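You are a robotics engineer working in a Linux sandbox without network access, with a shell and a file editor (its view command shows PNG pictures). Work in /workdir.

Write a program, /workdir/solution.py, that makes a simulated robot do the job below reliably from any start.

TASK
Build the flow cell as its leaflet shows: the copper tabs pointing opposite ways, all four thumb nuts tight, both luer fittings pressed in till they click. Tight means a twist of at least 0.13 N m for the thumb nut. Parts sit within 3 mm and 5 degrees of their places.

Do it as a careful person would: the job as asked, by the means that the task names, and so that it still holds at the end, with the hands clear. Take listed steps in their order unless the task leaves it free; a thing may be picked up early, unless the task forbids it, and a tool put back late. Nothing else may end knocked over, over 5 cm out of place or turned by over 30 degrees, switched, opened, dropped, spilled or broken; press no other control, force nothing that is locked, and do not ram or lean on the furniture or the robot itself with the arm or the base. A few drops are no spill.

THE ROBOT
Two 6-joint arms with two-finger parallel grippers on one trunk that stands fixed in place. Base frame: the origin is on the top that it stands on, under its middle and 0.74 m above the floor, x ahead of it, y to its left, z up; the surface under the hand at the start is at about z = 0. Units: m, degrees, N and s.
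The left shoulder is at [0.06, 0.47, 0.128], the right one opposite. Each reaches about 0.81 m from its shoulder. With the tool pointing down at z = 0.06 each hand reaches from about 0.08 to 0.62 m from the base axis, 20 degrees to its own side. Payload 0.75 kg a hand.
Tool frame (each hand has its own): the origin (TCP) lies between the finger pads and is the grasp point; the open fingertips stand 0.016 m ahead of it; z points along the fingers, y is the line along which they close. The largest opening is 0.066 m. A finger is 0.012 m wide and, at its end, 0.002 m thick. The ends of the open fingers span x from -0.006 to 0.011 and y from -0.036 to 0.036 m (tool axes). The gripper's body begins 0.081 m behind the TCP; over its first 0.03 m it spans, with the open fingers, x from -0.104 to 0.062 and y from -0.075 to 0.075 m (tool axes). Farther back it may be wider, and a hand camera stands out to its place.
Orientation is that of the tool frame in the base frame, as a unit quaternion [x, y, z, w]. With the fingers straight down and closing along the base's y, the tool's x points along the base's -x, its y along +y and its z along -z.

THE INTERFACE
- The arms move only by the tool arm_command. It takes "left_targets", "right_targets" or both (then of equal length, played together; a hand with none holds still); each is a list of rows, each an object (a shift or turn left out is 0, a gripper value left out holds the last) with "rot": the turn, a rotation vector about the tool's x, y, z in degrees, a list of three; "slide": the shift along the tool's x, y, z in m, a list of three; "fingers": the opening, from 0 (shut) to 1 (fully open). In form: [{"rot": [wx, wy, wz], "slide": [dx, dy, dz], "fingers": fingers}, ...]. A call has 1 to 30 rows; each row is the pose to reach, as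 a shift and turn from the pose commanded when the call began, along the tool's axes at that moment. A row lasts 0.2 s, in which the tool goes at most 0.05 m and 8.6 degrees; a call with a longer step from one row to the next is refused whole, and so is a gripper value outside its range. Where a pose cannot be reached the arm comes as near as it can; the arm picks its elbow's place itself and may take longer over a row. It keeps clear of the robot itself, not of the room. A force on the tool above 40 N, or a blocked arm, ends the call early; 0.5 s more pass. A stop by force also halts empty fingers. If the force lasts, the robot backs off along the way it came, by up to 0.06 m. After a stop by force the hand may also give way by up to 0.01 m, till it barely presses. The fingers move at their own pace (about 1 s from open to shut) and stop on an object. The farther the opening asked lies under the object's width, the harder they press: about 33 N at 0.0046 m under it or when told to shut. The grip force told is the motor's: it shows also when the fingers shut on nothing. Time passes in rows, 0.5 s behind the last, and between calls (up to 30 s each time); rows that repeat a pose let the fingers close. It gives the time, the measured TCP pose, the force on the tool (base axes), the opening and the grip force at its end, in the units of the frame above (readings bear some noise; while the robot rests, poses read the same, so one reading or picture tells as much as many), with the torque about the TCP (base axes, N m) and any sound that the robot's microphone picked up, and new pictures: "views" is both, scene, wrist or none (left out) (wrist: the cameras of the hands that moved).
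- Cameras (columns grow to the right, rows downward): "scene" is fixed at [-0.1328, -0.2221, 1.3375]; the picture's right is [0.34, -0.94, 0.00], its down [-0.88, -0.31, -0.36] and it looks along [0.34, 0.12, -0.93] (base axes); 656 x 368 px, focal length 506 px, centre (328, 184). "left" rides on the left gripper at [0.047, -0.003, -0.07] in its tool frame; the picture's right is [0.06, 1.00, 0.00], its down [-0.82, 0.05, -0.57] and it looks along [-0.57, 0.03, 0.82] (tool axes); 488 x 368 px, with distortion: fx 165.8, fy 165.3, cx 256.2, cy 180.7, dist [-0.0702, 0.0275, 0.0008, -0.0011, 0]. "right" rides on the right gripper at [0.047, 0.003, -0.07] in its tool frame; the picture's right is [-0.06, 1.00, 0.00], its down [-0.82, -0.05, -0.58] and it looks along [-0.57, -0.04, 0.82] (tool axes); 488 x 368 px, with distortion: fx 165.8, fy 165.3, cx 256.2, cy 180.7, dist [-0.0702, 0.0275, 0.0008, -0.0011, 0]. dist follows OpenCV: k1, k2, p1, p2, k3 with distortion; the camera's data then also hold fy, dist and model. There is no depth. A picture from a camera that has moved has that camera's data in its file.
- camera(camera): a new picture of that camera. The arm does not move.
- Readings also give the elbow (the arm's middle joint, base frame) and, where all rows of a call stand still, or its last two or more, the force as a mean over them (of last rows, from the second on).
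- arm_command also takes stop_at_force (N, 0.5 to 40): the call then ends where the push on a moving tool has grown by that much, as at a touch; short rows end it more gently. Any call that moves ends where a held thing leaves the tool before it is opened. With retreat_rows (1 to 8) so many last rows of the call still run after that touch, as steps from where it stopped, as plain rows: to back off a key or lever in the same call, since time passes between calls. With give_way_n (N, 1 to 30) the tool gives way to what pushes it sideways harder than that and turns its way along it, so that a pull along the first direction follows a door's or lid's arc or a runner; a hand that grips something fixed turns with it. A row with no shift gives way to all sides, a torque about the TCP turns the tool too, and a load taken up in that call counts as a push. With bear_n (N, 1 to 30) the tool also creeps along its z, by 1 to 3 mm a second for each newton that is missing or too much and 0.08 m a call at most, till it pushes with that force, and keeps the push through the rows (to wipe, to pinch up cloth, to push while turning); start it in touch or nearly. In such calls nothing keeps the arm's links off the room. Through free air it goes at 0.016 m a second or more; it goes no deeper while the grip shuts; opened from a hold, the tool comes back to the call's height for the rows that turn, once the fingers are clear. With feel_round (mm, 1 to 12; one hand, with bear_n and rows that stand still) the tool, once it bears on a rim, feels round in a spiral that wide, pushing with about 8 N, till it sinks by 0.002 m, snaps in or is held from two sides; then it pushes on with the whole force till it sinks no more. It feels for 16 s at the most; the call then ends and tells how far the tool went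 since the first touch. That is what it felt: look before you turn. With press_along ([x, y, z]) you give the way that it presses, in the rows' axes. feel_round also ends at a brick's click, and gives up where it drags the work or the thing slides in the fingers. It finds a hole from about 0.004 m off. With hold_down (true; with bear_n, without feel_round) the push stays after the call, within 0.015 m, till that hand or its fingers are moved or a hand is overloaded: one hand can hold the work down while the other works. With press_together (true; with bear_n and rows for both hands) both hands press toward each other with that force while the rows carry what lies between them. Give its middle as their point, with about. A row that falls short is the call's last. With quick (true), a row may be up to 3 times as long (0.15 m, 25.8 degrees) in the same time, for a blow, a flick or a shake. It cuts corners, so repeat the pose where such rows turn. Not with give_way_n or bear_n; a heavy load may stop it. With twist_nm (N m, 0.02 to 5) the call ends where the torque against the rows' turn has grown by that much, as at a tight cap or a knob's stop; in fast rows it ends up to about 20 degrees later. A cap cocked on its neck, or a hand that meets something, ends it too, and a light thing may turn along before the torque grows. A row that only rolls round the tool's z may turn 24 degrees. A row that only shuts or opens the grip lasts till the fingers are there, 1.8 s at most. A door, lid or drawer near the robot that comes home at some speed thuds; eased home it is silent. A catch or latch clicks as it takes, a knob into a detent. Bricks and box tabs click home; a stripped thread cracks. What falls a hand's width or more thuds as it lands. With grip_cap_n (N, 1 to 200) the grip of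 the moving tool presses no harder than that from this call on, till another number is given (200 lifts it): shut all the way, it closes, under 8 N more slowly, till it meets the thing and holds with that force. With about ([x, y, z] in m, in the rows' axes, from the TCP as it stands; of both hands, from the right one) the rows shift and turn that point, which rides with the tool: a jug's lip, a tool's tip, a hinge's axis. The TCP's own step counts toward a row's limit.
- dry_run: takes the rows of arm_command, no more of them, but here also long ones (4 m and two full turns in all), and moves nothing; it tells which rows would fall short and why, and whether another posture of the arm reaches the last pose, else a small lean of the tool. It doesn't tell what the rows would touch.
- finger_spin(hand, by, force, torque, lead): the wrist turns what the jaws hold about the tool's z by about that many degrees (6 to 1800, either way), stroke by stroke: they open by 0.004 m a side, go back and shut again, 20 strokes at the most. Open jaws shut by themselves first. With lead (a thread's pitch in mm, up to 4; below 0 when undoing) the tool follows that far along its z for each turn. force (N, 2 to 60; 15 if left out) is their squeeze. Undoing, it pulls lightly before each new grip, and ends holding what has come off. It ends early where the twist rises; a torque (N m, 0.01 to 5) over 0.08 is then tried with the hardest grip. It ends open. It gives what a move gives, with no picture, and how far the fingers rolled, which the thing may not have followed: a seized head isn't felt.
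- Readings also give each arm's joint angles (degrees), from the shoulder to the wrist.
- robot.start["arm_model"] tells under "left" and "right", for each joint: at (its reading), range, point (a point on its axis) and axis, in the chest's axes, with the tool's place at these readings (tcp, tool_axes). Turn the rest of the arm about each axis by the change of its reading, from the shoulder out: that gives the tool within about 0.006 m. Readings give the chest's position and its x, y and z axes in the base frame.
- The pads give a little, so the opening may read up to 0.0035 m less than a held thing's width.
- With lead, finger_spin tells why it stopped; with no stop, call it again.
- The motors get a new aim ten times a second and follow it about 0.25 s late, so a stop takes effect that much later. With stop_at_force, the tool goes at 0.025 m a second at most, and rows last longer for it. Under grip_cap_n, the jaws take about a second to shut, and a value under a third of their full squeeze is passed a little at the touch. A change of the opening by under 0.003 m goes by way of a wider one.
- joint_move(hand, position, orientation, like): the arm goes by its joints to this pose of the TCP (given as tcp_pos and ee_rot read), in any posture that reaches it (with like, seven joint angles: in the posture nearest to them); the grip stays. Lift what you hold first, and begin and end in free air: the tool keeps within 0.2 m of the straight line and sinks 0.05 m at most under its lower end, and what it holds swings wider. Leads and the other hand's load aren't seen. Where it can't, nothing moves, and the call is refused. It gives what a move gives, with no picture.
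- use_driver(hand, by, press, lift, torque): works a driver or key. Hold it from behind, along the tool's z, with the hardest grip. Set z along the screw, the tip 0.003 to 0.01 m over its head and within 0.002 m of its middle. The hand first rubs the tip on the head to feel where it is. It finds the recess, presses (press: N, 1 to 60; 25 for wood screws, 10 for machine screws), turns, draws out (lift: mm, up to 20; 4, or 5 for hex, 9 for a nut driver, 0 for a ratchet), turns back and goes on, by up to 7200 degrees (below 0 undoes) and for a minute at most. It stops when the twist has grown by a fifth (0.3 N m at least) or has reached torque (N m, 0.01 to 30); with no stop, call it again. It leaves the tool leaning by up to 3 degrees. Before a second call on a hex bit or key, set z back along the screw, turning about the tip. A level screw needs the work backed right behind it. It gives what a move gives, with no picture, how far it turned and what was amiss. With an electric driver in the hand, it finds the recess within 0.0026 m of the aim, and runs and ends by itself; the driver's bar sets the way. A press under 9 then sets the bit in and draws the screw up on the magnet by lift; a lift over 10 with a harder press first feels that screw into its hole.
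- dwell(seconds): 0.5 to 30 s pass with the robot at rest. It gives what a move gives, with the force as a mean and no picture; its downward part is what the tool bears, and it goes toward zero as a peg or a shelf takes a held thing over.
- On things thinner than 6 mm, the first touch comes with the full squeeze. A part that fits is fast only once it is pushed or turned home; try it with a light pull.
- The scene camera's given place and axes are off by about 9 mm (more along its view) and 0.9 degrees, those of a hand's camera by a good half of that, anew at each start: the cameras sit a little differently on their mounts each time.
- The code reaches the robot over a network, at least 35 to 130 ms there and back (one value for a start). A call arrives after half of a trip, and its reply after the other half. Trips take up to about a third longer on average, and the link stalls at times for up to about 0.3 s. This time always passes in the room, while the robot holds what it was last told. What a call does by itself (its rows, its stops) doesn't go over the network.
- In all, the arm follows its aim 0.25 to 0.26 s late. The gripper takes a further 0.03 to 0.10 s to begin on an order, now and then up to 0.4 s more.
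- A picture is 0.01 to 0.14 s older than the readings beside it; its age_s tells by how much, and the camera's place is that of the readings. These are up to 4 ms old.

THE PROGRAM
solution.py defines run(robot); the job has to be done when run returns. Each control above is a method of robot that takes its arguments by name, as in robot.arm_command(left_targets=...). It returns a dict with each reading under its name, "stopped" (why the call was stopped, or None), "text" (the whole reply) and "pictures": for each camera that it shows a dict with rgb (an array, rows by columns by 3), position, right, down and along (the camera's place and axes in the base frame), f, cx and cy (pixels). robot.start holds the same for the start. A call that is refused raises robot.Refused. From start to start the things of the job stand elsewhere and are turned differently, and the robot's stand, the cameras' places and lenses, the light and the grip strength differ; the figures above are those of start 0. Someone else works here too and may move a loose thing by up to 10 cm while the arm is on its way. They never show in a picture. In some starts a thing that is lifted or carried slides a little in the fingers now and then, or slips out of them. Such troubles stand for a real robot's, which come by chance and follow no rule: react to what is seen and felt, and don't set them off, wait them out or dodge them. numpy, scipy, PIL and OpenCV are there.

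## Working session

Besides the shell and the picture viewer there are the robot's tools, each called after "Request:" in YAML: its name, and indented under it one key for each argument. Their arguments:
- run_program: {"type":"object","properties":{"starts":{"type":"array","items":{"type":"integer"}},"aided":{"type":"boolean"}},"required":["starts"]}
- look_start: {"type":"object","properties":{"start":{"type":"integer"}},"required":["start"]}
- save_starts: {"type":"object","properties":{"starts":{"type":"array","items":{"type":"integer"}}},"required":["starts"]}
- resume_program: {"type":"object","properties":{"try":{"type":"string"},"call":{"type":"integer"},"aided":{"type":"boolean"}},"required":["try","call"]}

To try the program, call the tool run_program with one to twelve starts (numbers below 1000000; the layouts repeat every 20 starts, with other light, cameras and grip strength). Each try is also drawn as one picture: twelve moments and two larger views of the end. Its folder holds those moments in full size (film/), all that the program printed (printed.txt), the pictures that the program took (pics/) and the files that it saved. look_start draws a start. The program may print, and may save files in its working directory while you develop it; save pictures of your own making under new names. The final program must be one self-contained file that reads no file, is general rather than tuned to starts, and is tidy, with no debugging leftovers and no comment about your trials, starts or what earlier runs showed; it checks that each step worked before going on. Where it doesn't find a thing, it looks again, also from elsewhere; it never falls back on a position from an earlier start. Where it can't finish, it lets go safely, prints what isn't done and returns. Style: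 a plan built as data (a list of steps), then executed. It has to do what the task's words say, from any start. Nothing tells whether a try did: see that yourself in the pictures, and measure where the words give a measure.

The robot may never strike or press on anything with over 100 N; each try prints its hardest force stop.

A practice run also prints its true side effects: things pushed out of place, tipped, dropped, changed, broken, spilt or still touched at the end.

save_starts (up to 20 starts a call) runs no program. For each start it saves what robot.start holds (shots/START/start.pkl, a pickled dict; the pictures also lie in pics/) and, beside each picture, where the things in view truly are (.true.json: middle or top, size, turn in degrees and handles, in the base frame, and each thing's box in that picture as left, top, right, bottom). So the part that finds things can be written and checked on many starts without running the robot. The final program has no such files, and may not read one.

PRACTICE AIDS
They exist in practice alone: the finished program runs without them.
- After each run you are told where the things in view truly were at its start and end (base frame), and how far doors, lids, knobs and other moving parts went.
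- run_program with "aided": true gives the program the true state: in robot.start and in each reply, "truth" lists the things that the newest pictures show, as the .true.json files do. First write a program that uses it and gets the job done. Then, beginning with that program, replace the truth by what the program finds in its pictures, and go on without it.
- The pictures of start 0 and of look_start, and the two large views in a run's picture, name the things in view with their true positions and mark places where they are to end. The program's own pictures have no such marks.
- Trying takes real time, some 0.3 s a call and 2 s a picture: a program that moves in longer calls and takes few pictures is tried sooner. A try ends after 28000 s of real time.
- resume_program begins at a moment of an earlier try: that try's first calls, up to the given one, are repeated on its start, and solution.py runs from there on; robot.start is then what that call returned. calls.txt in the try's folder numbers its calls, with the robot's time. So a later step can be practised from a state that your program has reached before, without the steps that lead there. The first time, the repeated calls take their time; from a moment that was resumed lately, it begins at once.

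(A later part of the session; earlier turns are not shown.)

```bash
cd /workdir; sed -n 420,800p src/f_skills.py; cat src/g_plan.py
```

```text
        self.loose.pop()
        arm.travel(at_height(part.pose @ grip_on(part.kind, 0, 0), CARRY_HEIGHT))
        arm.expect(LOOSELY)
        self.pick(arm, part, grip_on(part.kind, 0, 0))
        bearing = arm.chain.bearing(arm.pose)
        self.home = level(part.pose[:3, 3], bearing + np.copysign(155, wrap(heading(arm.pose) - bearing)))
        self.put_back()

    def hover(self, arm, part, grip):
        """Looks at a part from ever nearer, and ends with open fingers just over it."""
        clear = HEIGHT[part.kind] - lowest(grip) + 8 * MM
        above = raised(part.pose @ grip, clear + 0.02)
        if abs(wrap(heading(above) - heading(arm.pose))) > 20 or apart(above, arm.pose) > 0.05:
            arm.travel(at_height(above, max(CARRY_HEIGHT - 0.03, above[2, 3])))
        arm.glide(above, opening=opening_for(part.kind))
        least = 0.7 if part.kind in FLAT else 0.6
        for _ in range(3):
            view = arm.look()
            seen = arm.behold(view, part, part.pose, least)
            if not seen:
                arm.waver()
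                seen = arm.behold(view, part, part.pose, least)
            if not seen or abs(wrap(heading(part.pose @ grip) - heading(above))) > 20:
                raise Trouble(f"the {part.kind} doesn't lie as it seemed to")
            way = apart(arm.pose, part.pose @ grip)
            arm.settle(raised(part.pose @ grip, clear), 1.3 * MM, 5)
            if way < 6 * MM:
                break

    def lift(self, arm, part, grip):
        if not (self.pinch if part.kind == "felt" else self.clasp)(arm, part, grip):
            arm.fingers(opening_for(part.kind))
            arm.glide(raised(arm.pose, 0.04), 0.01)
            raise Trouble(f"the fingers didn't get hold of the {part.kind}")
        arm.load, arm.hold = part, inverse(arm.pose) @ part.pose
        arm.hold[1, 3] = 0
        self.loose = [other for other in self.loose if other is not part]
        self.dips = 0
        arm.glide(raised(arm.pose, 0.04), 0.008)

    def clasp(self, arm, part, grip):
        """Lowers the fingers round a part and shuts them; tells whether they hold it."""
        arm.glide(part.pose @ grip, 0.005, stop_at_force=15)
        log("   at grip", show(inverse(part.pose @ grip) @ arm.pose), arm.push)  #dev
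        short = arm.pose[2, 3] - (part.pose @ grip)[2, 3]
        return short < bite(part.kind) - 1 * MM and self.close_on(arm, part.kind)

    def pinch(self, arm, part, grip):
        """Takes the felt by its upper edge, whose height it feels first; the rest must stand clear."""
        part.pose = raised(part.pose, self.touch(arm, raised(part.pose @ grip, bite(part.kind)), 12 * MM))
        goal, lead = part.pose @ grip, 0.0
        for _ in range(4):
            arm.fingers(opening_for(part.kind))
            arm.settle(raised(goal, lead), 1.2 * MM, 3)
            holds, short = self.close_on(arm, part.kind), arm.pose[2, 3] - goal[2, 3]
            log("   pinch", show(inverse(goal) @ arm.pose), arm.push)  #dev
            if holds and abs(short) < 0.7 * MM:
                return True
            lead -= 0.6 * short if holds else max(short, 0.5 * MM)
        return holds and abs(short) < 1.3 * MM

    def close_on(self, arm, kind):
        """Shuts the fingers, and tells whether they stopped at the width of the part."""
        arm.fingers(0)
        log("   width", arm.opening, arm.reply[arm.side + "_grip_force"])  #dev
        return abs(arm.opening - width_of(kind) + 1 * MM) < 3 * MM

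    def measure(self, arm, target, place):
        """The load's pose in the frame of a place on the target, from a new picture."""
        self.doubts = 0 if self.watch(arm, target) else self.doubts + 1
        if self.doubts >= 3:
            self.doubts = 0
            arm.waver()
            raise Trouble(f"the {target.kind} isn't where it seemed to be")
        miss = inverse(target.pose @ place) @ arm.pose @ arm.hold
        log("   miss", show(miss), arm.reply[arm.side + "_wrist_force"])  #dev
        return miss

    def align(self, arm, target, place, tolerance=0.9 * MM):
        """Holds the load at a place on the target, as the camera sees the two."""
        for _ in range(4):
            arm.settle(target.pose @ place @ inverse(arm.hold), tolerance, 4)
            miss = self.measure(arm, target, place)
            if np.hypot(*miss[:2, 3]) < tolerance + 0.3 * MM and lean(miss) < 2 and not self.doubts:
                if abs(heading(miss)) < 1 or arm.load.kind in ROUND:
                    return
        if np.linalg.norm(miss[:3, 3]) > 5 * MM:
            raise Trouble(f"the {arm.load.kind} can't be lined up")

    def dip(self, arm, target, mouth, aside, depth):
        """Lowers the load gently at a mouth, a pose in the target's frame; tells where it got to."""
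        goal = target.pose @ mouth @ frame((*aside, 0)) @ inverse(arm.hold)
        arm.run_up(raised(goal, 1 * MM), depth + 1 * MM)
        arm.sink(goal[2, 3] - depth, TOUCH)
        log("   dip", self.dips, aside * 1000)  #dev
        return self.measure(arm, target, mouth)

    def insert(self, arm, target, mouth, depth, enough, tries=8):
        """Dips the load into a mouth till it sinks in far enough.

        Each dip makes up for where the earlier ones came down, and after some it feels round.
        """
        lead = np.zeros(2)
        for _ in range(tries):
            radius = min(0.5 * MM * np.sqrt(max(self.dips - 1, 0)), 2.2 * MM)
            around = radius * np.array([np.cos(2.4 * self.dips), np.sin(2.4 * self.dips)])
            miss = self.dip(arm, target, mouth, lead + around, depth)
            if miss[2, 3] < -enough and np.hypot(*miss[:2, 3]) < 3 * MM and lean(miss) < 4.5:
                return
            self.dips += 1
            lead = np.clip(lead - 0.4 * (miss[:2, 3] - around), -4 * MM, 4 * MM)
            if miss[2, 3] < -2 * MM:
                arm.glide(raised(arm.pose, 5 * MM - miss[2, 3]), 0.006, free=False)
        raise Trouble(f"the {arm.load.kind} won't go in")

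    def lower_plate(self, arm, seat):
        """Threads a plate onto the four rods, and takes it down till it or the fingertips meet the stack."""
        cell = self.cell
        self.align(arm, cell, at_height(seat, ROD_TOP + 5 * MM))
        self.insert(arm, cell, at_height(seat, ROD_TOP), 9 * MM, 5.5 * MM)
        tips = lowest(inverse(arm.hold))
        arm.glide(cell.pose @ raised(seat, max(-tips, 0) + 0.8 * MM) @ inverse(arm.hold), 0.007, free=False)
        log("   down", show(inverse(cell.pose @ seat) @ arm.pose @ arm.hold), arm.reply[arm.side + "_wrist_force"])  #dev

    def lower_felt(self, arm, seat):
        """Sets the felt into the window of the topmost frame, till the fingertips reach the rim."""
        plate = self.cell.plates()[-1]
        window, mouth = self.top_plate(arm), raised(inverse(plate.pose) @ seat, HEIGHT[plate.kind])
        arm.glide(window.pose @ raised(mouth, 0.025) @ inverse(arm.hold))
        self.watch(arm, window)
        self.align(arm, window, raised(mouth, 6 * MM))
        tips = lowest(inverse(arm.hold), arm.opening)
        log("   tips", tips * 1000, show(self.choice.grip @ arm.hold))  #dev
        self.insert(arm, window, mouth, tips + 1 * MM, tips - 1.9 * MM, tries=3)

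    def lower_nut(self, arm, seat):
        """Slides a nut over the end of its rod, down to the thread."""
        self.align(arm, self.cell, at_height(seat, ROD_TOP + 5 * MM))
        self.insert(arm, self.cell, at_height(seat, ROD_TOP), 7 * MM, 4 * MM)

    def lower_luer(self, arm, seat):
        """Pushes a luer into a port of the end plate till it clicks."""
        if self.choice.part.kind == "lying luer" and not arm.look().shows_bore(inverse(arm.mount) @ arm.hold):
            self.turn_round(arm, self.choice.part)
            raise Trouble("the luer lay the wrong way round")
        lid, mouth = self.top_plate(arm), raised(inverse(self.cell.plates()[-1].pose) @ seat, LUER_STEM)
        arm.glide(lid.pose @ raised(mouth, 0.015) @ inverse(arm.hold))
        self.watch(arm, lid)
        self.align(arm, lid, raised(mouth, 5 * MM))
        arm.sounds = ""
        self.insert(arm, lid, mouth, 6.5 * MM, 3.5 * MM)
        for _ in range(14):
            if "snap" in arm.sounds or arm.push > arm.idle + 21:
                break
            arm.send([raised(arm.aim, -depth * MM) for depth in (1, 2, 2)])
            log("   press", show(inverse(lid.pose @ mouth) @ arm.pose @ arm.hold), arm.push, arm.sounds)  #dev
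        if "snap" not in arm.sounds or self.measure(arm, lid, mouth)[2, 3] > -4.5 * MM:
            raise Trouble("no click was heard from the luer")

    def put_back(self):
        """Sets a load down where it was taken from."""
        for arm in self.arms:
            if arm.load:
                part = Part(arm.load.kind, level(self.home[:3, 3], heading(self.home)))
                goal = self.home @ inverse(arm.hold)
                arm.travel(raised(goal, 0.02))
                arm.settle(raised(goal, 5 * MM), 1.5 * MM, 3)
                arm.sink(goal[2, 3] - 2.5 * MM, TOUCH - 2)
                arm.load = None
                arm.fingers(opening_for(part.kind))
                self.loose.append(part)

    def inspect_plate(self, arm):
        """Whether the topmost plate shows at all, and whether it is seen to lie flat at its seat."""
        cell, view = self.cell, arm.look()
        below, plate = [cell, *cell.plates()][-2:]
        view.cover(cell.pose, cell.rods())
        seat = inverse(view.pose) @ cell.pose @ plate.pose
        fit = view.grope(seat, plate.edges, ASKEW)
        miss = inverse(seat) @ fit.pose
        log("   CHECK", plate.kind, round(fit.support, 2), round(fit.shown, 2), show(miss))  #dev
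        near_truth(self.robot, self.cell.pose, plate.kind)  #dev
        there = view.shows_colour(seat, plate, below)
        seated = lean(miss) < 2 and np.linalg.norm(miss[:3, 3]) < 3.5 * MM
        return there, there and seated and fit.support > 0.65

    def touch(self, arm, goal, opening):
        """Presses the fingertips on what they should meet at a pose; tells how far above it they stop."""
        arm.fingers(opening)
        arm.glide(raised(goal, 0.022), 0.012)
        arm.settle(raised(goal, 0.014), 1.2 * MM, 3)
        arm.sink(goal[2, 3] - 6 * MM, TOUCH + 2)
        height = arm.pose[2, 3] - goal[2, 3]
        log("   pat", opening, (arm.pose[:3, 3] - goal[:3, 3]) * 1000, arm.push)  #dev
        arm.glide(raised(arm.pose, 0.015), 0.008, free=False)
        return height

    def pat(self, arm, opening):
        """Touches the part laid last; tells how far above its place its top is."""
        part = self.cell.fitted[-1]
        tool = self.cell.pose @ part.pose @ self.choice.grip
        top = (self.cell.pose @ part.pose)[2, 3] + HEIGHT[part.kind]
        return self.touch(arm, raised(tool, top - lowest(tool)), opening)

    def straddle(self, rod):
        """Brings open, upright fingers round the nut on a rod, with the wrist rolled back."""
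        cell = self.cell
        grip = level((*RODS[rod], cell.top())) @ grip_on("nut", 0, 0)
        arm = min(self.arms, key=lambda arm: arm.chain.strain(arm.upright((cell.pose @ grip)[:3, 3]))
                  + 0.3 * (apart(arm.pose, cell.pose) > 0.1))

        def tool():
            return arm.upright((cell.pose @ grip)[:3, 3], -STROKE / 2)

        self.take_turn(arm)
        if abs(arm.opening - opening_for("nut")) > 2 * MM:
            arm.fingers(opening_for("nut"))
        self.come_over(arm, inverse(cell.pose) @ at_height(tool(), CARRY_HEIGHT))
        for _ in range(2):
            arm.settle(at_height(tool(), ROD_TOP + 0.014 + FINGERTIP), 1.3 * MM, 4)
            self.watch(arm, cell)
            if apart(arm.pose, tool()) < 1.6 * MM:
                break
        arm.glide(tool(), 0.005, stop_at_force=15)
        near_truth(self.robot, cell.pose @ grip, "nut", 0.01)  #dev
        log("   straddle", arm.side, rod, round(arm.rolled), (inverse(cell.pose @ grip) @ arm.pose)[:3, 3] * 1000, round(lean(arm.pose), 1))  #dev
        if np.linalg.norm(arm.pose[:3, 3] - tool()[:3, 3]) > 5 * MM:
            self.leave_nut(arm)
            raise Trouble("the fingers didn't get round the nut")
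        return arm

    def leave_nut(self, arm):
        arm.fingers(opening_for("nut"))
        arm.glide(at_height(arm.pose, CARRY_HEIGHT), 0.015)

    # ---- steps

    def calibrate(self, side):
        """Parks an arm and finds out how its camera sits."""
        arm = self.arms[SIDES.index(side)]
        self.park(arm)
        views = []
        for opening in (FULL_OPENING, 0.03):
            arm.fingers(opening)
            views.append((photograph(self.robot, side), arm.opening))
        if not arm.find_mount(views):
            arm.travel(self.outlook(arm, 0.3, 30))
            raise Trouble(f"the {side} camera doesn't show its fingers")
        log("mount", show(arm.mount))  #dev

    def locate(self, kind):
        """Finds the base."""
        for view, middle, span in self.surveys():
            cell = Cell(kind, level((*middle, 0)))
            for score, cell.pose in view.match(cell, cell.pose, span, 3 * MM, 2):
                log("   candidate", kind, round(score, 2), xyz(cell.pose))  #dev
                self.cell, over = cell, pointing_down(cell.pose[:3, 3])
                arm = min(self.arms, key=lambda arm: np.linalg.norm(arm.chain.wrist(over)))
                self.take_turn(arm)
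                if score > PLAIN - 0.1 and self.find_cell(arm, arm.upright(cell.pose[:3, 3])):
                    return
        raise Trouble("the base isn't to be seen")

    def stack(self, kind):
        """Lays a plate on the stack; a second copper plate with its tab the other way."""
        yaws = [round(heading(plate.pose) + 180) % 360
                for plate in self.cell.plates() if plate.kind == kind == "copper"]
        self.fit(kind, (0, 0, self.cell.top()), self.lower_plate, yaws=yaws)

    def bed_down(self, kind):
        """Sees that the plate lies flat on the stack, and presses it down if it doesn't."""
        arm = self.choice.arm
        there, flat = self.inspect_plate(arm)
        if flat:
            return
        self.retake(arm, ROD_TOP - self.choice.seat[2, 3], 0.75)
        self.come_over(arm, at_height(self.choice.seat @ self.choice.grip, CARRY_HEIGHT + 0.005))
        if not there and not self.inspect_plate(arm)[0]:
            self.undo(f"the {kind} isn't on the stack")
        height = self.pat(arm, 48 * MM)
        arm.glide(at_height(arm.pose, CARRY_HEIGHT), 0.015, opening=FULL_OPENING)
        if not self.inspect_plate(arm)[1] and height > 3 * MM:
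            raise Trouble(f"the {kind} hangs on the rods")

    def inlay(self, kind):
        """Lays the felt into the topmost frame."""
        self.fit(kind, self.cell.plates()[-1].pose[:3, 3], self.lower_felt)

    def tuck_in(self, kind):
        """Feels that the felt is flush with its frame, and takes it up again if it isn't."""
        arm = self.choice.arm
        rim = self.pat(arm, 42 * MM)
        proud = self.pat(arm, 12 * MM) - rim
        arm.glide(at_height(arm.pose, ROD_TOP + 0.025), 0.015, opening=opening_for(kind))
        self.robot.camera(camera=arm.side); near_truth(self.robot, self.cell.pose, kind)  #dev
        if proud < -2.8 * MM and rim < 2.8 * MM:
            self.undo("the frame is empty")
        if proud > 1.2 * MM or rim > 4 * MM:
            self.retake(arm, rim + proud, 0.6)
            raise Trouble("the felt stands out of the frame")

    def put_on(self, rod):
        """Sets a nut on a rod."""
        self.fit("nut", (*RODS[rod], ROD_TOP - 8 * MM), self.lower_nut, range(0, 360, 30))

    def run_down(self, rod):
        """Spins the nut down till two strokes in a row are stopped, keeping the hand over the rod."""
        arm, nut = self.straddle(rod), self.cell.fitted[-1]
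        start, place, stops = arm.aim, arm.pose[:3, 3], 0
        for stroke in range(16):
            if not self.close_on(arm, "nut"):
                absent = stroke == 0 and arm.opening < 8 * MM
                self.leave_nut(arm)
                if absent:
                    self.undo("there is no nut on the rod")
                raise Trouble("the fingers lost the nut")
            stops = 0 if arm.roll(STROKE / 2 - arm.rolled, 4 if stops else 23, twist_nm=SNUG) else stops + 1
            log("   stroke", stroke, round(arm.rolled), "T", round(arm.torque, 2), "w", arm.opening, (arm.pose[:3, 3] - place) * 1000)  #dev
            if stops == 2:
                nut.pose = at_height(nut.pose, self.cell.top())
                self.leave_nut(arm)
                return
            arm.fingers(2 * NUT_RADIUS + 8 * MM)
            if not stops:
                start = frame(np.clip(0.7 * (place - arm.pose[:3, 3]), -3 * MM, 3 * MM)) @ start
            turned = arm.rolled + STROKE / 2
            angles = np.linspace(turned, 0, int(abs(turned) / 23) + 2)
            arm.send([start @ level((0, 0, 0), angle) for angle in angles])
            if np.linalg.norm(arm.pose[:3, 3] - place) > 6 * MM:
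                break
        self.leave_nut(arm)
        raise Trouble("the nut isn't down yet")

    def wring_nut(self, rod):
        """Turns a nut on in small steps till it is tight; returns their torques less the wrist's friction.

        Fingers that slip on the nut wander off it, which ends the turn too.
        """
        arm = self.straddle(rod)
        idle = np.mean([arm.wring() for _ in range(5)])
        if not self.close_on(arm, "nut"):
            self.leave_nut(arm)
            raise Trouble("the fingers didn't get hold of the nut")
        place, twists = arm.pose, [arm.wring() - idle for _ in range(3)]
        while np.median(twists[-3:]) < TIGHT:
            if arm.rolled >= STROKE / 2 or apart(arm.pose, place) >= 2.3 * MM:
                break
            twists.append(arm.wring() - idle)
        log("   tighten", rod, round(idle * 100), np.round(np.array(twists) * 100).astype(int), round(apart(arm.pose, place) * 1000, 1), arm.opening)  #dev
        self.leave_nut(arm)
        return twists

    def tighten(self, rod):
        """Tightens a nut over again till it is tight from the very start of a new grip.

        Weak fingers slip before that; then the twist at which they do has to be enough.
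        """
        peaks = []
        for _ in range(4):
            twists = self.wring_nut(rod)
            if np.median(twists[1:4]) > TIGHT - 0.01:
                return
            peaks.append(max(twists))
        if np.median(peaks) < TIGHT_ENOUGH:
            raise Trouble("the nut isn't tight yet")

    def press_in(self, kind):
        """Presses a luer fitting into a free port."""
        self.fit(kind, self.next_port(), self.lower_luer)
        self.robot.camera(camera=self.choice.arm.side); near_truth(self.robot, self.cell.pose, "luer")  #dev

    def withdraw(self, side):
        """Sets down what is still held, and takes a hand clear of the work."""
        self.put_back()
        if not self.park(self.arms[SIDES.index(side)]):
            raise Trouble(f"the {side} arm was stopped on its way")


# ---------------------------------------------------------------- the plan

def layers(*kinds):
    return [(action, kind) for kind in kinds for action in ("stack", "bed_down")]


PLAN = [
    *[("calibrate", side) for side in SIDES],
    ("locate", "cell"),
    *layers("copper", "graphite", "gasket", "frame", "membrane", "frame"),
    ("inlay", "felt"),
    ("tuck_in", "felt"),
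    *layers("gasket", "graphite", "copper", "end plate"),
    *[(action, rod) for rod in range(len(RODS)) for action in ("put_on", "run_down")],
    *[("tighten", rod) for _ in range(2) for rod in range(len(RODS))],
    *[("press_in", "luer") for _ in PORTS],
]
ENDING = [("withdraw", side) for side in SIDES]
ATTEMPTS = 6


def carry_out(builder, steps):
    """Does the steps in turn, trying again where one goes wrong; returns those not done."""
    done, failures = 0, [0] * len(steps)
    if steps is not ENDING: done, steps = resume_steps(builder, steps)  #dev
    while done < len(steps) and failures[done] < ATTEMPTS:
        action, what = steps[done]
        try:
            if failures[done] % 3 == 2:
                builder.put_back()
            log("STEP", action, what, "attempt", failures[done], "call", builder.robot.n)  #dev
            getattr(builder, action)(what)
            done += 1
            save(builder, done)  #dev
        except (Trouble, builder.robot.Refused, np.linalg.LinAlgError) as trouble:
            print(f"{action} {what}: {trouble}")
            failures[done] += 1
            done -= isinstance(trouble, Missing)
            log("TROUBLE", action, what, trouble); trouble_hook(builder, done)  #dev
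    return steps[done:]


def run(robot):
    robot = Recorder(robot)  #dev
    builder = Builder(robot)
    left = carry_out(builder, PLAN)
    left += carry_out(builder, ENDING)
    print("Not done: " + ", ".join(f"{action} {what}" for action, what in left) if left
          else "The flow cell is built.")
    end_hook(builder)  #dev
```

```bash
cd /workdir; cat src/a_head.py; cat src/c_view.py
```

```text
"""Builds the flow cell of the leaflet with two soft arms, guided by their hand cameras.

Lengths are in metres and poses are 4 x 4 matrices in the base frame. The frame of a
part lies in the middle of its underside, with x along its long side.
"""
from dataclasses import dataclass, field
from functools import cached_property
from itertools import islice

import cv2
import numpy as np
from scipy.signal import detrend
from scipy.spatial.transform import Rotation

MM = 0.001


class Trouble(Exception):
    """A step did not work out as it should."""


class Dropped(Trouble):
    """The part has left the fingers."""


class Missing(Trouble):
    """The part that the step before has fitted is not there."""


# ---------------------------------------------------------------- geometry

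def frame(position=(0, 0, 0), rotation=None):
    pose = np.eye(4)
    pose[:3, 3] = position
    if rotation is not None:
        pose[:3, :3] = rotation
    return pose


def twist(step):
    """The pose given by a shift and a rotation vector."""
    return frame(step[:3], cv2.Rodrigues(np.array(step[3:], float))[0])


def untwist(pose):
    return np.r_[pose[:3, 3], Rotation.from_matrix(pose[:3, :3]).as_rotvec()]


def level(position, yaw=0.0):
    """An upright pose, turned by yaw degrees."""
    return twist([*position, 0, 0, np.radians(yaw)])


def pointing_down(position, yaw=0.0, tilt=0.0):
    """A tool pose; with tilt, the fingers point forward and the camera comes lower."""
    return level(position, yaw) @ twist([0, 0, 0, 0, np.radians(180 - tilt), 0])


def inverse(pose):
    return frame(-pose[:3, :3].T @ pose[:3, 3], pose[:3, :3].T)


def apply(pose, points):
    return np.asarray(points) @ pose[:3, :3].T + pose[:3, 3]


def raised(pose, height):
    return frame((0, 0, height)) @ pose


def at_height(pose, z):
    return raised(pose, z - pose[2, 3])


def heading(pose):
    """The yaw of a part or of the tool in degrees, read off its y axis."""
    return np.degrees(np.arctan2(-pose[0, 1], pose[1, 1]))


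def lean(pose):
    """The angle between a pose's z axis and the vertical, in degrees."""
    return np.degrees(np.arccos(np.clip(pose[2, 2], -1, 1)))


def tilt_of(tool):
    """How far the fingers point forward from straight down, in degrees."""
    x, _, z = (level((0, 0, 0), -heading(tool)) @ tool)[:3, 2]
    return np.degrees(np.arctan2(x, -z))


def wrap(angle, period=360):
    return (angle + period / 2) % period - period / 2


def apart(a, b):
    """The distance between two poses along the table."""
    return np.hypot(*(a[:2, 3] - b[:2, 3]))


def between(a, b, share):
    return a @ twist(untwist(inverse(a) @ b) * share)


def unit(vectors):
    return vectors / (np.linalg.norm(vectors, axis=-1, keepdims=True) + 1e-12)


def ramp(value, low, high):
    """Zero at low, one at high."""
    return np.clip((value - low) / (high - low), 0, 1)


# ---------------------------------------------------------------- pictures

FAINT, PLAIN = 0.12, 0.5
BLOOM = 0.35


@dataclass
class Fit:
    """Where a shape lies before a camera, the share of it in sight, and the share borne out."""
    pose: np.ndarray
    information: np.ndarray
    shown: float
    support: float


class View:
    """One picture with its lens and colour cast, and what stands in the way in it."""

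    def __init__(self, picture, cast=np.zeros(3)):
        self.rgb, self.cast = np.asarray(picture["rgb"])[..., :3], cast
        self.image = cv2.GaussianBlur(self.rgb.astype(np.float32), (0, 0), 0.6)
        axes = np.column_stack([picture["right"], picture["down"], picture["along"]])
        self.pose = frame(picture["position"], Rotation.from_matrix(axes).as_matrix())
        self.focal = np.array([picture["f"], picture.get("fy", picture["f"])])
        self.centre = np.array([picture["cx"], picture["cy"]])
        self.lens = np.array(picture.get("dist", np.zeros(5)), float)
        self.clear = np.zeros(self.rgb.shape[:2], np.float32)
        self.clear[3:-3, 3:-3] = 1
        self.covers = []

    def pixels(self, points):
        """Projects points that are given in the camera's frame."""
        depth = np.maximum(points[..., 2], 0.1 * np.abs(points[..., :2]).max(-1) + 1e-4)
        x, y = points[..., 0] / depth, points[..., 1] / depth
        k1, k2, p1, p2, k3 = self.lens
        r = x * x + y * y
        gain = 1 + r * (k1 + r * (k2 + r * k3))
        bent = [x * gain + 2 * p1 * x * y + p2 * (r + 2 * x * x),
                y * gain + 2 * p2 * x * y + p1 * (r + 2 * y * y)]
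        return np.stack(bent, -1) * self.focal + self.centre

    @staticmethod
    def lookup(image, pixels, how=cv2.INTER_LINEAR):
        pixels = np.clip(pixels, -100, 2000).astype(np.float32)
        return cv2.remap(image, pixels[..., 0], pixels[..., 1], how)

    def block_out(self, outline):
        """Marks a polygon, given in the camera's frame, as hiding what is behind it."""
        rim = np.vstack([np.linspace(a, b, 6) for a, b in zip(outline, np.roll(outline, -1, 0))])
        cv2.fillPoly(self.clear, [np.clip(self.pixels(rim), -3000, 3000).astype(np.int32)], 0)

    def cover(self, pose, boxes, margin=0.0):
        """Marks boxes, given in the frame of a pose, as hiding what is in and behind them."""
        self.covers += [(inverse(self.pose) @ pose @ middle, half + margin) for middle, half in boxes]

    def shows(self, points):
        """Which of the points, in the camera's frame, are in plain sight."""
        flat = points.reshape(-1, 3)
        seen = self.lookup(self.clear, self.pixels(points)).ravel() > 0.99
        for pose, half in self.covers:
            seen &= ~hidden(flat, np.zeros(3), pose, half)
        return seen.reshape(points.shape[:-1])

    def trace(self, pose, edges, reach):
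        """Looks across each edge sample for the picture's edge: its place, normal, clarity and bloom.

        Bloom is how far an overexposed side is taken to spread beyond the true edge.
        """
        pixels = self.pixels(apply(pose, edges[:, :3]))
        along = unit(self.pixels(apply(pose, edges[:, :3] + 1e-4 * edges[:, 3:6])) - pixels)
        normal = np.c_[along[:, 1], -along[:, 0]]
        steps = np.arange(-reach - 1, reach + 1.01, 0.5)
        profile = self.lookup(self.image, pixels[:, None] + steps[:, None] * normal[:, None],
                              cv2.INTER_CUBIC)
        change = profile[:, 2:] - profile[:, :-2]
        grey = change.mean(2)
        slope = np.sqrt(grey ** 2 + 4 * change.var(2)) * (grey * edges[:, 7:] <= 0)
        peak = (slope[:, 1:-1] >= slope[:, :-2]) & (slope[:, 1:-1] > slope[:, 2:])
        merit = peak * np.sqrt(slope[:, 1:-1]) * np.exp(-0.5 * (steps[2:-2] / reach) ** 2)
        rows, best = np.arange(len(edges)), merit.argmax(1) + 1
        before, at, after = (slope[rows, best + i] for i in (-1, 0, 1))
        shift = np.clip(0.25 * (before - after) / np.minimum(before - 2 * at + after, -1e-6), -1, 1)
        contrast = at / (profile[rows, best + 1].mean(1) + 40)
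        clarity = np.clip((contrast - 0.015) / 0.035, 0, 1) * peak.any(1)
        found = pixels + (steps[best + 1] + shift)[:, None] * normal
        sides = self.lookup(self.image, found[:, None] + np.array([[-2], [2]]) * normal[:, None]).min(2)
        bloom = BLOOM * np.diff(ramp(sides, 235, 250))
        return found + bloom * normal, normal, clarity, np.abs(bloom[:, 0])

    def fit(self, pose, shape, spread, reaches=(5, 4, 3, 2, 1.5), start=None):
        """Lays a shape's edges on the picture's, near a pose known with the covariance spread."""
        first, prior = pose, np.linalg.inv(spread)
        pose = pose if start is None else start
        nudges = [twist(step) for step in np.eye(6) * 1e-5]
        for reach in reaches:
            edges = shape(inverse(pose)[:3, 3])
            whole = edges[:, 6].sum()
            edges = edges[self.shows(apply(pose, edges[None, :, :3]))[0] & (edges[:, 6] > 0)]
            if len(edges) < 8:
                return Fit(first, np.zeros((6, 6)), 0.0, 0.0)
            found, normal, clarity, bloom = self.trace(pose, edges, reach)
            for width in (0.6, 0.35, 0.35):
                poses = [pose] + [pose @ nudge for nudge in nudges]
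                pixels = self.pixels(np.stack([apply(each, edges[:, :3]) for each in poses]))
                misses = ((pixels - found) * normal).sum(2)
                miss, slope = misses[0], (misses[1:] - misses[0]).T / 1e-5
                weight = edges[:, 6] * clarity / (1 + (miss / (width * reach)) ** 2) ** 2
                weight /= 0.2 + 0.004 * weight.sum()
                information = slope.T @ (slope * weight[:, None])
                pull = slope.T @ (weight * miss) + prior @ untwist(inverse(first) @ pose)
                pose = pose @ twist(-np.linalg.solve(information + prior, pull))
        support = np.average(clarity * (np.abs(miss) < 0.9 + bloom), weights=edges[:, 6])
        return Fit(pose, information, edges[:, 6].sum() / whole, support)

    def grope(self, pose, shape, spread, samples=1500, count=4):
        """Like fit, for a first pose that may be far off: tries the best of many poses round it."""
        steps = 1.3 * np.random.default_rng(0).multivariate_normal(np.zeros(6), spread, samples)
        poses = np.array([pose @ twist(step) for step in steps])
        edges = shape(inverse(pose)[:3, 3])
        edges = edges[edges[:, 6] > 0.3]
        points = edges[:, :3] @ poses[:, :3, :3].transpose(0, 2, 1) + poses[:, None, :3, 3]
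        pixels = self.pixels(points)
        along = self.pixels(points + 1e-4 * edges[:, 3:6] @ poses[:, :3, :3].transpose(0, 2, 1))
        x, y = np.moveaxis(unit(along - pixels), -1, 0)
        field = self.lookup(cv2.GaussianBlur(edge_directions(self.image), (0, 0), 1.2), pixels)
        seen = self.lookup(self.clear, pixels)
        agreement = (field[..., 0] * (y * y - x * x) - field[..., 1] * 2 * x * y) * seen
        scores = agreement.sum(1) / (seen.sum(1) + 0.2 * len(edges))
        starts = [pose, *poses[np.argsort(-scores)[:count]]]

        def merit(fit):
            step = untwist(inverse(pose) @ fit.pose)
            return fit.support * np.sqrt(fit.shown) - 0.008 * step @ np.linalg.solve(spread, step)

        return max((self.fit(pose, shape, spread, start=start) for start in starts), key=merit)

    def tab_is_opposite(self, pose):
        """Whether a copper plate's tab shows at the other end than its pose has it."""
        here, there = (self.fit(end, lambda eye: tab_edges(), spread_of(0.3, 0.3), (2, 1.5))
                       for end in (pose, pose @ level((0, 0, 0), 180)))
        return (there.support - 0.5) * there.shown > (here.support - 0.5) * here.shown

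    def shows_bore(self, pose):
        """Whether a luer's upper end has a dark bore, as its barb has and its stem has not."""
        line = np.linspace(-1, 1, 7) * MM
        spots = np.stack(np.meshgrid(line, line, HEIGHT["luer"]), -1).reshape(1, -1, 3)
        middle, rim = (self.lookup(self.image[..., 0], self.pixels(apply(pose, points)))
                       for points in (spots, spots + circle((0, 0), 0, 1.5 * MM, 8)[:, None, :3]))
        log("   bore", (middle / np.sort(rim, 0)[1]).min())  #dev
        return (middle / np.sort(rim, 0)[1]).min() < 0.95

    def way_up(self, pose):
        """Which kind a standing nut is: the top of an upturned one is ringed by its boss."""
        rays = circle((0, 0), 0, MM, 24)[:, None, :3] * np.linspace(4.2, 8.4, 9)[:, None]
        pixels = self.pixels(apply(pose, rays + (0, 0, HEIGHT["nut"])))
        light = np.log(self.lookup(self.image, pixels, cv2.INTER_CUBIC).mean(2) + 20)
        ring = np.percentile(np.ptp(detrend(light), axis=1), 70)
        log("   ring", self.tag[0], round(ring, 3), round(np.linalg.norm(pose[:3, 3]), 3))  #dev
        return "upturned nut" if ring > 0.1 else "nut"

    def silhouette(self, pose, edges, shifts):
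        """How well edges part a dark shape from a lighter ground, for each shift of the camera."""
        points = apply(pose, edges[:, :3]) - shifts[:, None]
        pixels = self.pixels(points)
        along = unit(self.pixels(points + 1e-4 * edges[:, 3:6] @ pose[:3, :3].T) - pixels)
        aside = 2.5 * np.stack([-along[..., 1], along[..., 0]], -1)
        light = cv2.GaussianBlur(np.log(self.image.max(2) + 30), (0, 0), 1.2)
        contrast = self.lookup(light, pixels + aside) - self.lookup(light, pixels - aside)
        return np.clip(contrast, -1, 1).mean(1)

    @cached_property
    def tones(self):
        """Lightness, redness and yellowness as logarithms, against the picture's plain grey.

        What is overexposed counts as white.
        """
        logs = np.minimum(np.log(self.image + 4) - self.cast, np.log(255 + 4) - self.cast.max())
        light = logs.mean(2)
        plain = (np.ptp(logs, axis=2) < 0.25) & (self.clear > 0)
        logs -= np.median(logs[plain & (light >= np.percentile(light[plain], 35))], 0)
        return np.dstack([logs.mean(2), logs[..., 0] - logs[..., 1], logs[..., 1] - logs[..., 2]])

    def paint(self, kind):
        """How well each pixel has the colour of a kind of part, from zero to one."""
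        light, red, yellow = np.moveaxis(self.tones, -1, 0)
        strength = np.hypot(red, yellow)
        if kind not in HUES:
            dark = DARKNESS.get(kind)
            shade = ramp(light, dark + 0.25, dark) if dark else ramp(light, -0.4, -0.1)
            return (shade * ramp(strength, 0.19, 0.1)).astype(np.float32)
        off = np.abs(wrap(np.degrees(np.arctan2(yellow, red)) - HUES[kind]))
        paint = ramp(off, 22, 11) * ramp(strength, 0.1, 0.3)
        glare = ramp(self.image[..., 0] / self.image[..., 0].max(), 0.93, 0.97) * ramp(light, 0.1, 0.2)
        return np.maximum(paint, 0.8 * glare * (kind in SHINY)).astype(np.float32)

    def shows_colour(self, pose, plate, below):
        """Whether the face of a plate has its own colour rather than that of what lies below it."""
        grid = np.dstack(np.meshgrid(np.linspace(-42, 42, 29), np.linspace(-18, 18, 13))) * MM
        grid = grid[inset(plate.kind, grid) > 2 * MM]
        points = apply(pose, np.insert(grid, 2, HEIGHT[plate.kind], 1)[None])
        lead = self.lookup(self.paint(plate.kind) - self.paint(below.kind), self.pixels(points))
        log("   colour", plate.kind, round(np.average(lead, weights=self.shows(points) + 1e-6), 2))  #dev
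        return np.average(lead, weights=self.shows(points) + 1e-6) > 0.1

    def from_above(self, ground, z, size, grain):
        """Where a grid on the plane z of a frame lies in the picture, and where it is clear."""
        x, y = np.meshgrid(*(np.arange(-half, half + 1) * grain for half in size))
        points = apply(inverse(self.pose) @ ground, np.dstack([x, y, np.full_like(x, z)]))
        return self.pixels(points), cv2.erode(self.shows(points).astype(np.float32), np.ones((3, 3)))

    def match(self, part, ground, span, grain, count):
        """The poses round ground at which a part's outline and colour match best: (score, pose)."""
        faces = part.faces()
        radius = max(np.hypot(*face[:, :2].T).max() for face in faces)
        margin = int((radius + 0.009) / grain) + 1
        size = np.round(np.broadcast_to(span, 2) / grain).astype(int)
        grids = [self.from_above(ground, face[0, 2], size + margin, grain) for face in faces]
        fields = [edge_directions(self.lookup(self.image, pixels)) * clear[..., None]
                  for pixels, clear in grids]
        paint = (self.lookup(self.paint(name_of(part.kind)), grids[0][0]) - 0.5) * grids[0][1]
        window = np.dstack(np.meshgrid(*[np.arange(-margin, margin + 1) * grain] * 2))
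        symmetry = symmetry_of(part.kind)
        headings = int(np.radians(symmetry) * radius / (2.4 * grain)) + 1
        yaws = np.linspace(0, symmetry, headings, endpoint=False)
        whole, scores = sum(len(face) for face in faces), []
        for yaw in yaws:
            turn, total, seen = level((0, 0, 0), yaw), 0, 0
            for face, directions, (_, clear) in zip(faces, fields, grids):
                column, row = (np.round(apply(turn, face[:, :3])[:, :2] / grain).astype(int) + margin).T
                x, y = apply(turn, face[:, 3:6])[:, :2].T
                stencil = np.zeros((*window.shape[:2], 3))
                np.add.at(stencil, (row, column), np.c_[y * y - x * x, -2 * x * y, x * x + y * y])
                total = total + correlate(directions, stencil[..., :2])
                seen = seen + correlate(clear, stencil[..., 2])
            colour = correlate(paint, colour_stencil(part.kind, window @ turn[:2, :2]))
            scores.append((total / np.maximum(0.75 * seen + 0.25 * whole, 0.5 * whole) + colour) / 2)
        best, turns, found = np.max(scores, 0), np.argmax(scores, 0), []
        for _ in range(count):
            row, column = np.unravel_index(best.argmax(), best.shape)
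            place = (np.array([column, row]) - size) * grain
            found.append((best[row, column], ground @ level((*place, 0), yaws[turns[row, column]])))
            cv2.circle(best, (int(column), int(row)), int(max(0.6 * radius, 0.02) / grain), -1, -1)
        return found

    def clutter(self, kind, pose):
        """How unlike bare ground the surroundings of a part are: near one in the leaflet's drawings."""
        pixels, clear = self.from_above(pose, 0.016, (48, 36), 1.7 * MM)
        depth = inset(kind, np.dstack(np.mgrid[-36:37, -48:49][::-1]) * 1.7 * MM)
        ring = (depth < -9 * MM) & (depth > -30 * MM) & (clear > 0)
        if not ring.any():
            return 1.0
        edges = np.linalg.norm(edge_directions(self.lookup(self.image, pixels)), axis=2)
        return ramp(np.median(edges[ring]), 0.03, 0.2)

    def recognise(self, kind, middle, span, grain):
        """The parts of a kind round a place, best first.

        Flat ones must outmatch all other kinds. Small ones are easily mistaken for something
        else, so they must match better.
        """
        found = []
        for rival in FLAT if kind in FLAT else [kind]:
            ground, small = level((*middle, REST_HEIGHT * (rival in FLAT))), rival not in PLATES
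            for score, pose in self.match(Part(rival, ground), ground, span, grain * (1 - 0.45 * small), 6):
                found.append(Part(rival, pose, score - (small and 0.15 + 0.3 * self.clutter(rival, pose))))
        kept = []
        for part in sorted(found, key=lambda part: -part.score):
            if kind in ROUND or all(apart(part.pose, other.pose) > 0.045 for other in kept):
                kept.append(part)
        return [part for part in kept if part.kind == kind and part.score > FAINT]

    def blob(self, part):
        """The pixel in the middle of a nut's or luer's colour."""
        point = apply(inverse(self.pose) @ part.pose, (0, 0, 10 * MM))
        middle, radius = self.pixels(point), self.focal[0] * 19 * MM / point[2]
        paint, grid = self.paint(name_of(part.kind)) * self.clear, np.indices(self.clear.shape)[::-1].T
        for _ in range(4):
            near = np.linalg.norm(grid - middle, axis=2) < radius
            middle = np.average(grid, (0, 1), paint.T * near + 1e-9)
        return middle

    def stances(self, part):
        """A nut or luer in each way that it may rest, scored by how well that fits the picture."""
        name, middle, found = name_of(part.kind), self.blob(part), []
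        for kind in (name, *(kind for kind in TOPPLED if name_of(kind) == name)):
            for yaw in range(0, symmetry_of(kind), 12):
                shape, pose = Part(kind, part.pose).edges, inverse(self.pose) @ level(part.pose[:3, 3], yaw)
                for _ in range(2):
                    outline = self.pixels(apply(pose, shape(inverse(pose)[:3, 3])[:, :3]))
                    moments = cv2.moments(cv2.convexHull(outline.astype(np.float32)))
                    miss = middle - np.array([moments["m10"], moments["m01"]]) / (moments["m00"] + 1e-9)
                    pose = frame((*(miss / self.focal * pose[2, 3]), 0)) @ pose
                fit = self.fit(pose, shape, spread_of(2, (0.3, 0.3, 4)), (3, 2, 1.5))
                found.append(Part(kind, self.pose @ fit.pose, fit.support))
        return found


def photograph(robot, camera):
    """A new view. The camera's colour cast is read off its first picture, which is mostly of grey things."""
    logs = np.log(np.asarray(robot.start["pictures"][camera]["rgb"])[::4, ::4, :3] + 4.0)
    cast = np.median(logs - logs.mean(2, keepdims=True), (0, 1))
    return View(robot.camera(camera=camera)["pictures"][camera], cast)


def colour_stencil(kind, points):
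    """Weights that ask for a part's colour inside its outline, and for none round it."""
    depth = inset(kind, points)
    inside, outside = 1.0 * (depth > 1.2 * MM), 1.0 * ((depth < -3 * MM) & (depth > -9 * MM))
    middle = 1 + 3 * (np.abs(points) < WINDOW).all(-1) * (kind in PLATES)
    return inside * middle / (inside * middle).sum() - outside * middle / (outside * middle).sum()


def correlate(image, stencil):
    return cv2.matchTemplate(image.astype(np.float32), stencil.astype(np.float32), cv2.TM_CCORR)


def edge_directions(image):
    """For each pixel the doubled angle of the edge there, as a vector of length up to one."""
    grey = image.mean(2, keepdims=True)
    image = (grey + 2 * (image - grey)) / (cv2.blur(grey, (3, 3))[..., None] + 40)
    gx, gy = cv2.Sobel(image, -1, 1, 0) / 8, cv2.Sobel(image, -1, 0, 1) / 8
    xx, yy, xy = (gx * gx).mean(2), (gy * gy).mean(2), (gx * gy).mean(2)
    return cv2.GaussianBlur(np.dstack([xx - yy, 2 * xy]) / (xx + yy + 0.0008)[..., None], (0, 0), 0.7)


def spread_of(shifts, turns):
    """A covariance of poses from standard deviations in mm and degrees."""
    shifts, turns = np.broadcast_to(shifts, 3), np.broadcast_to(turns, 3)
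    return np.diag(np.r_[shifts * MM, np.radians(turns)] ** 2)


def hinged(spread, height):
    """The same covariance, with the turns going about a point so far up the z axis."""
    lever = np.eye(6)
    lever[0, 4], lever[1, 3] = -height, height
    return lever @ spread @ lever.T
```

```bash
cd /workdir; cat dev/tr.sh; ls runs | tail -30; for d in runs/040* runs/041*; do echo $d; grep -h "stance\|CHOICE\|TROUBLE\|ring" $d/trace.txt 2>/dev/null | head -40; done
```

```text
#!/bin/bash
# tr.sh RUN [from-pattern] [n] : compact trace
awk '/ camera /{n=$2; next} /^      ->|settle|SAVED/{next} /^   load/{l=" | load " $2 " " $3; next} /^   learn/{printf "%s learn %s %s %s %s%s\n", n,$2,$3,$4,$5,l; l=""; next} /NOT SEEN/{print n, $0 l; l=""; next} {print}' /workdir/runs/$1/trace.txt | tr -s ' ' | cut -c1-190
035_start303
036_start303
037_start403
037_start405
037_start407
037_start411
037_start412
037_start413
037_start414
037_start415
037_start416
037_start417
037_start418
037_start419
038_start414
039_start1000
039_start1001
039_start1002
039_start1003
039_start1004
039_start1006
039_start1008
039_start1009
039_start1010
039_start1012
039_start1014
039_start1015
040_start1001
040_start1015
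041_start1001
runs/040_start1001
CHOICE frame right 0.34 tilt 0 [ 352.  -274.    15.    86.1    0. ] call 16
CHOICE frame right 0.4 tilt 0 [ 352.7 -279.3   15.    91.6    0. ] call 18
CHOICE nut right 0.38 tilt 10 [ 319.9 -174.3    0.    -0.     0. ] call 33
CHOICE nut right 0.51 tilt 20 [ 319.9 -174.3    0.    -0.     0. ] call 41
   stance 45 upturned nut [ 396.1 -182.7   -6.    -0.     0. ] 0.52 0.01
   stance 47 nut [ 395.7 -181.1   -1.6    0.     0. ] 0.73 0.46
   ring 47 0.011 0.135
CHOICE nut right 0.51 tilt 20 [ 319.9 -174.3    0.    -0.     0. ] call 49
   stance 53 lying nut [ 467.8 -169.4  -11.9  109.2    0. ] 0.55 0.04
   stance 55 nut [ 466.8 -168.3   -1.7    0.     0. ] 0.74 0.45
   ring 55 0.01 0.133
CHOICE nut right 0.51 tilt 20 [ 319.9 -174.3    0.    -0.     0. ] call 57
   stance 61 nut [ 466.4 -168.8  -10.7    0.     0. ] 0.53 0.03
   stance 63 nut [ 466.8 -168.5   -1.5    0.     0.1] 0.78 0.59
   ring 63 0.009 0.133
CHOICE nut right 0.51 tilt 20 [ 319.9 -174.3    0.    -0.     0. ] call 65
   stance 69 lying nut [ 466.6 -169.4  -10.7   83.9    0. ] 0.53 0.0
   stance 71 nut [ 467.  -168.1   -1.8    0.     0. ] 0.76 0.45
   ring 71 0.012 0.133
CHOICE nut right 0.51 tilt 20 [ 319.9 -174.3    0.    -0.     0. ] call 73
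   stance 77 lying nut [ 466.5 -168.5   -8.9  -79.7    0. ] 0.57 0.03
   stance 79 nut [ 466.8 -168.2   -0.6    0.     0.1] 0.78 0.59
   ring 79 0.009 0.132
CHOICE nut right 0.51 tilt 20 [ 319.9 -174.3    0.    -0.     0. ] call 81
   stance 85 lying nut [ 467.  -169.2   -9.9  109.     0. ] 0.55 0.0
   stance 87 nut [ 466.6 -167.9   -1.2    0.     0. ] 0.77 0.53
   ring 87 0.011 0.133
CHOICE nut right 0.51 tilt 20 [ 319.9 -174.3    0.    -0.     0. ] call 89
   stance 93 nut [ 465.9 -168.5   -8.9   -0.     0. ] 0.49 0.0
   stance 95 nut [ 466.5 -167.9   -0.2    0.     0. ] 0.76 0.54
   ring 95 0.009 0.132
TROUBLE grab nut no nut stays in sight
CHOICE nut right 0.51 tilt 20 [ 319.9 -174.3    0.    -0.     0. ] call 98
   stance 102 leaning nut [ 466.5 -167.2   -9.5   12.     0. ] 0.52 0.0
   stance 104 nut [ 467.1 -167.3   -0.1    0.     0.1] 0.77 0.51
   ring 104 0.014 0.131
CHOICE nut right 0.51 tilt 20 [ 319.9 -174.3    0.    -0.     0. ] call 106
   stance 110 nut [ 465.2 -168.2   -8.    -0.     0.1] 0.57 0.05
   stance 112 nut [ 466.4 -167.3   -0.4    0.     0. ] 0.8 0.59
   ring 112 0.011 0.132
runs/040_start1015
CHOICE frame right 0.44 tilt 0 [ 343.  -289.    15.    86.1    0. ] call 16
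CHOICE frame right 0.44 tilt 0 [ 345.6 -295.    15.2   88.7    0. ] call 18
CHOICE nut right 0.56 tilt 10 [ 463.4 -124.8    0.    -0.     0. ] call 32
   stance 36 nut [ 462.9 -128.    -1.7    0.     0. ] 1.03 0.38
   ring 36 0.012 0.143
CHOICE nut right 0.52 tilt 10 [ 462.9 -128.     0.    -0.     0. ] call 36
runs/041_start1001
CHOICE nut right 0.38 tilt 10 [ 319.9 -174.3    0.    -0.     0. ] call 16
   stance 21 lying nut [ 327.2 -185.8   -1.7   63.     0. ] 0.58 0.04
   stance 23 leaning nut [ 322.4 -174.9   -0.2   99.6    0. ] 0.62 0.32
CHOICE nut right 9.98 tilt 38 [ 322.4 -174.9    0.    99.6    0. ] call 23
TROUBLE grab nut the leaning nut doesn't lie as it seemed to
CHOICE nut right 9.98 tilt 38 [ 322.4 -174.9    0.    99.6    0. ] call 26
   stance 30 leaning nut [ 323.7 -179.4    8.7   74.1    0. ] 0.43 0.02
   stance 32 nut [ 321.7 -178.4   -0.2   -0.1    0.1] 0.6 0.2
   ring 32 0.012 0.143
CHOICE nut right 0.38 tilt 10 [ 321.7 -178.4    0.    -0.     0. ] call 32
CHOICE nut right 0.38 tilt 10 [ 323.3 -178.2   -0.8   -0.     0. ] call 46
   stance 50 lying nut [ 329.5 -186.2    3.    61.4    0. ] 0.58 0.02
   stance 52 lying nut [ 325.9 -182.6    3.1  -40.5    0. ] 0.49 0.07
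   stance 54 lying nut [ 331.2 -180.3    1.   -36.2    0. ] 0.5 0.1
   stance 58 lying nut [ 330.6 -190.     8.3 -167.5    0. ] 0.59 0.05
   stance 60 lying nut [ 324.1 -187.6    6.7  157.8    0. ] 0.52 0.07
   stance 62 lying nut [ 329.4 -189.5    6.8   48.8    0. ] 0.51 0.05
CHOICE nut right 0.43 tilt 10 [ 321.6 -174.3    0.    -0.     0. ] call 65
   stance 70 leaning nut [ 333.4 -178.6   -3.1  179.5    0. ] 0.58 0.02
   stance 72 leaning nut [ 329.7 -182.8   -4.5  121.5    0. ] 0.54 0.02
   stance 74 nut [ 326.9 -177.4    0.3   -0.     0. ] 0.63 0.24
   ring 74 0.008 0.143
CHOICE nut right 0.43 tilt 10 [ 326.9 -177.4    0.    -0.     0. ] call 74
```

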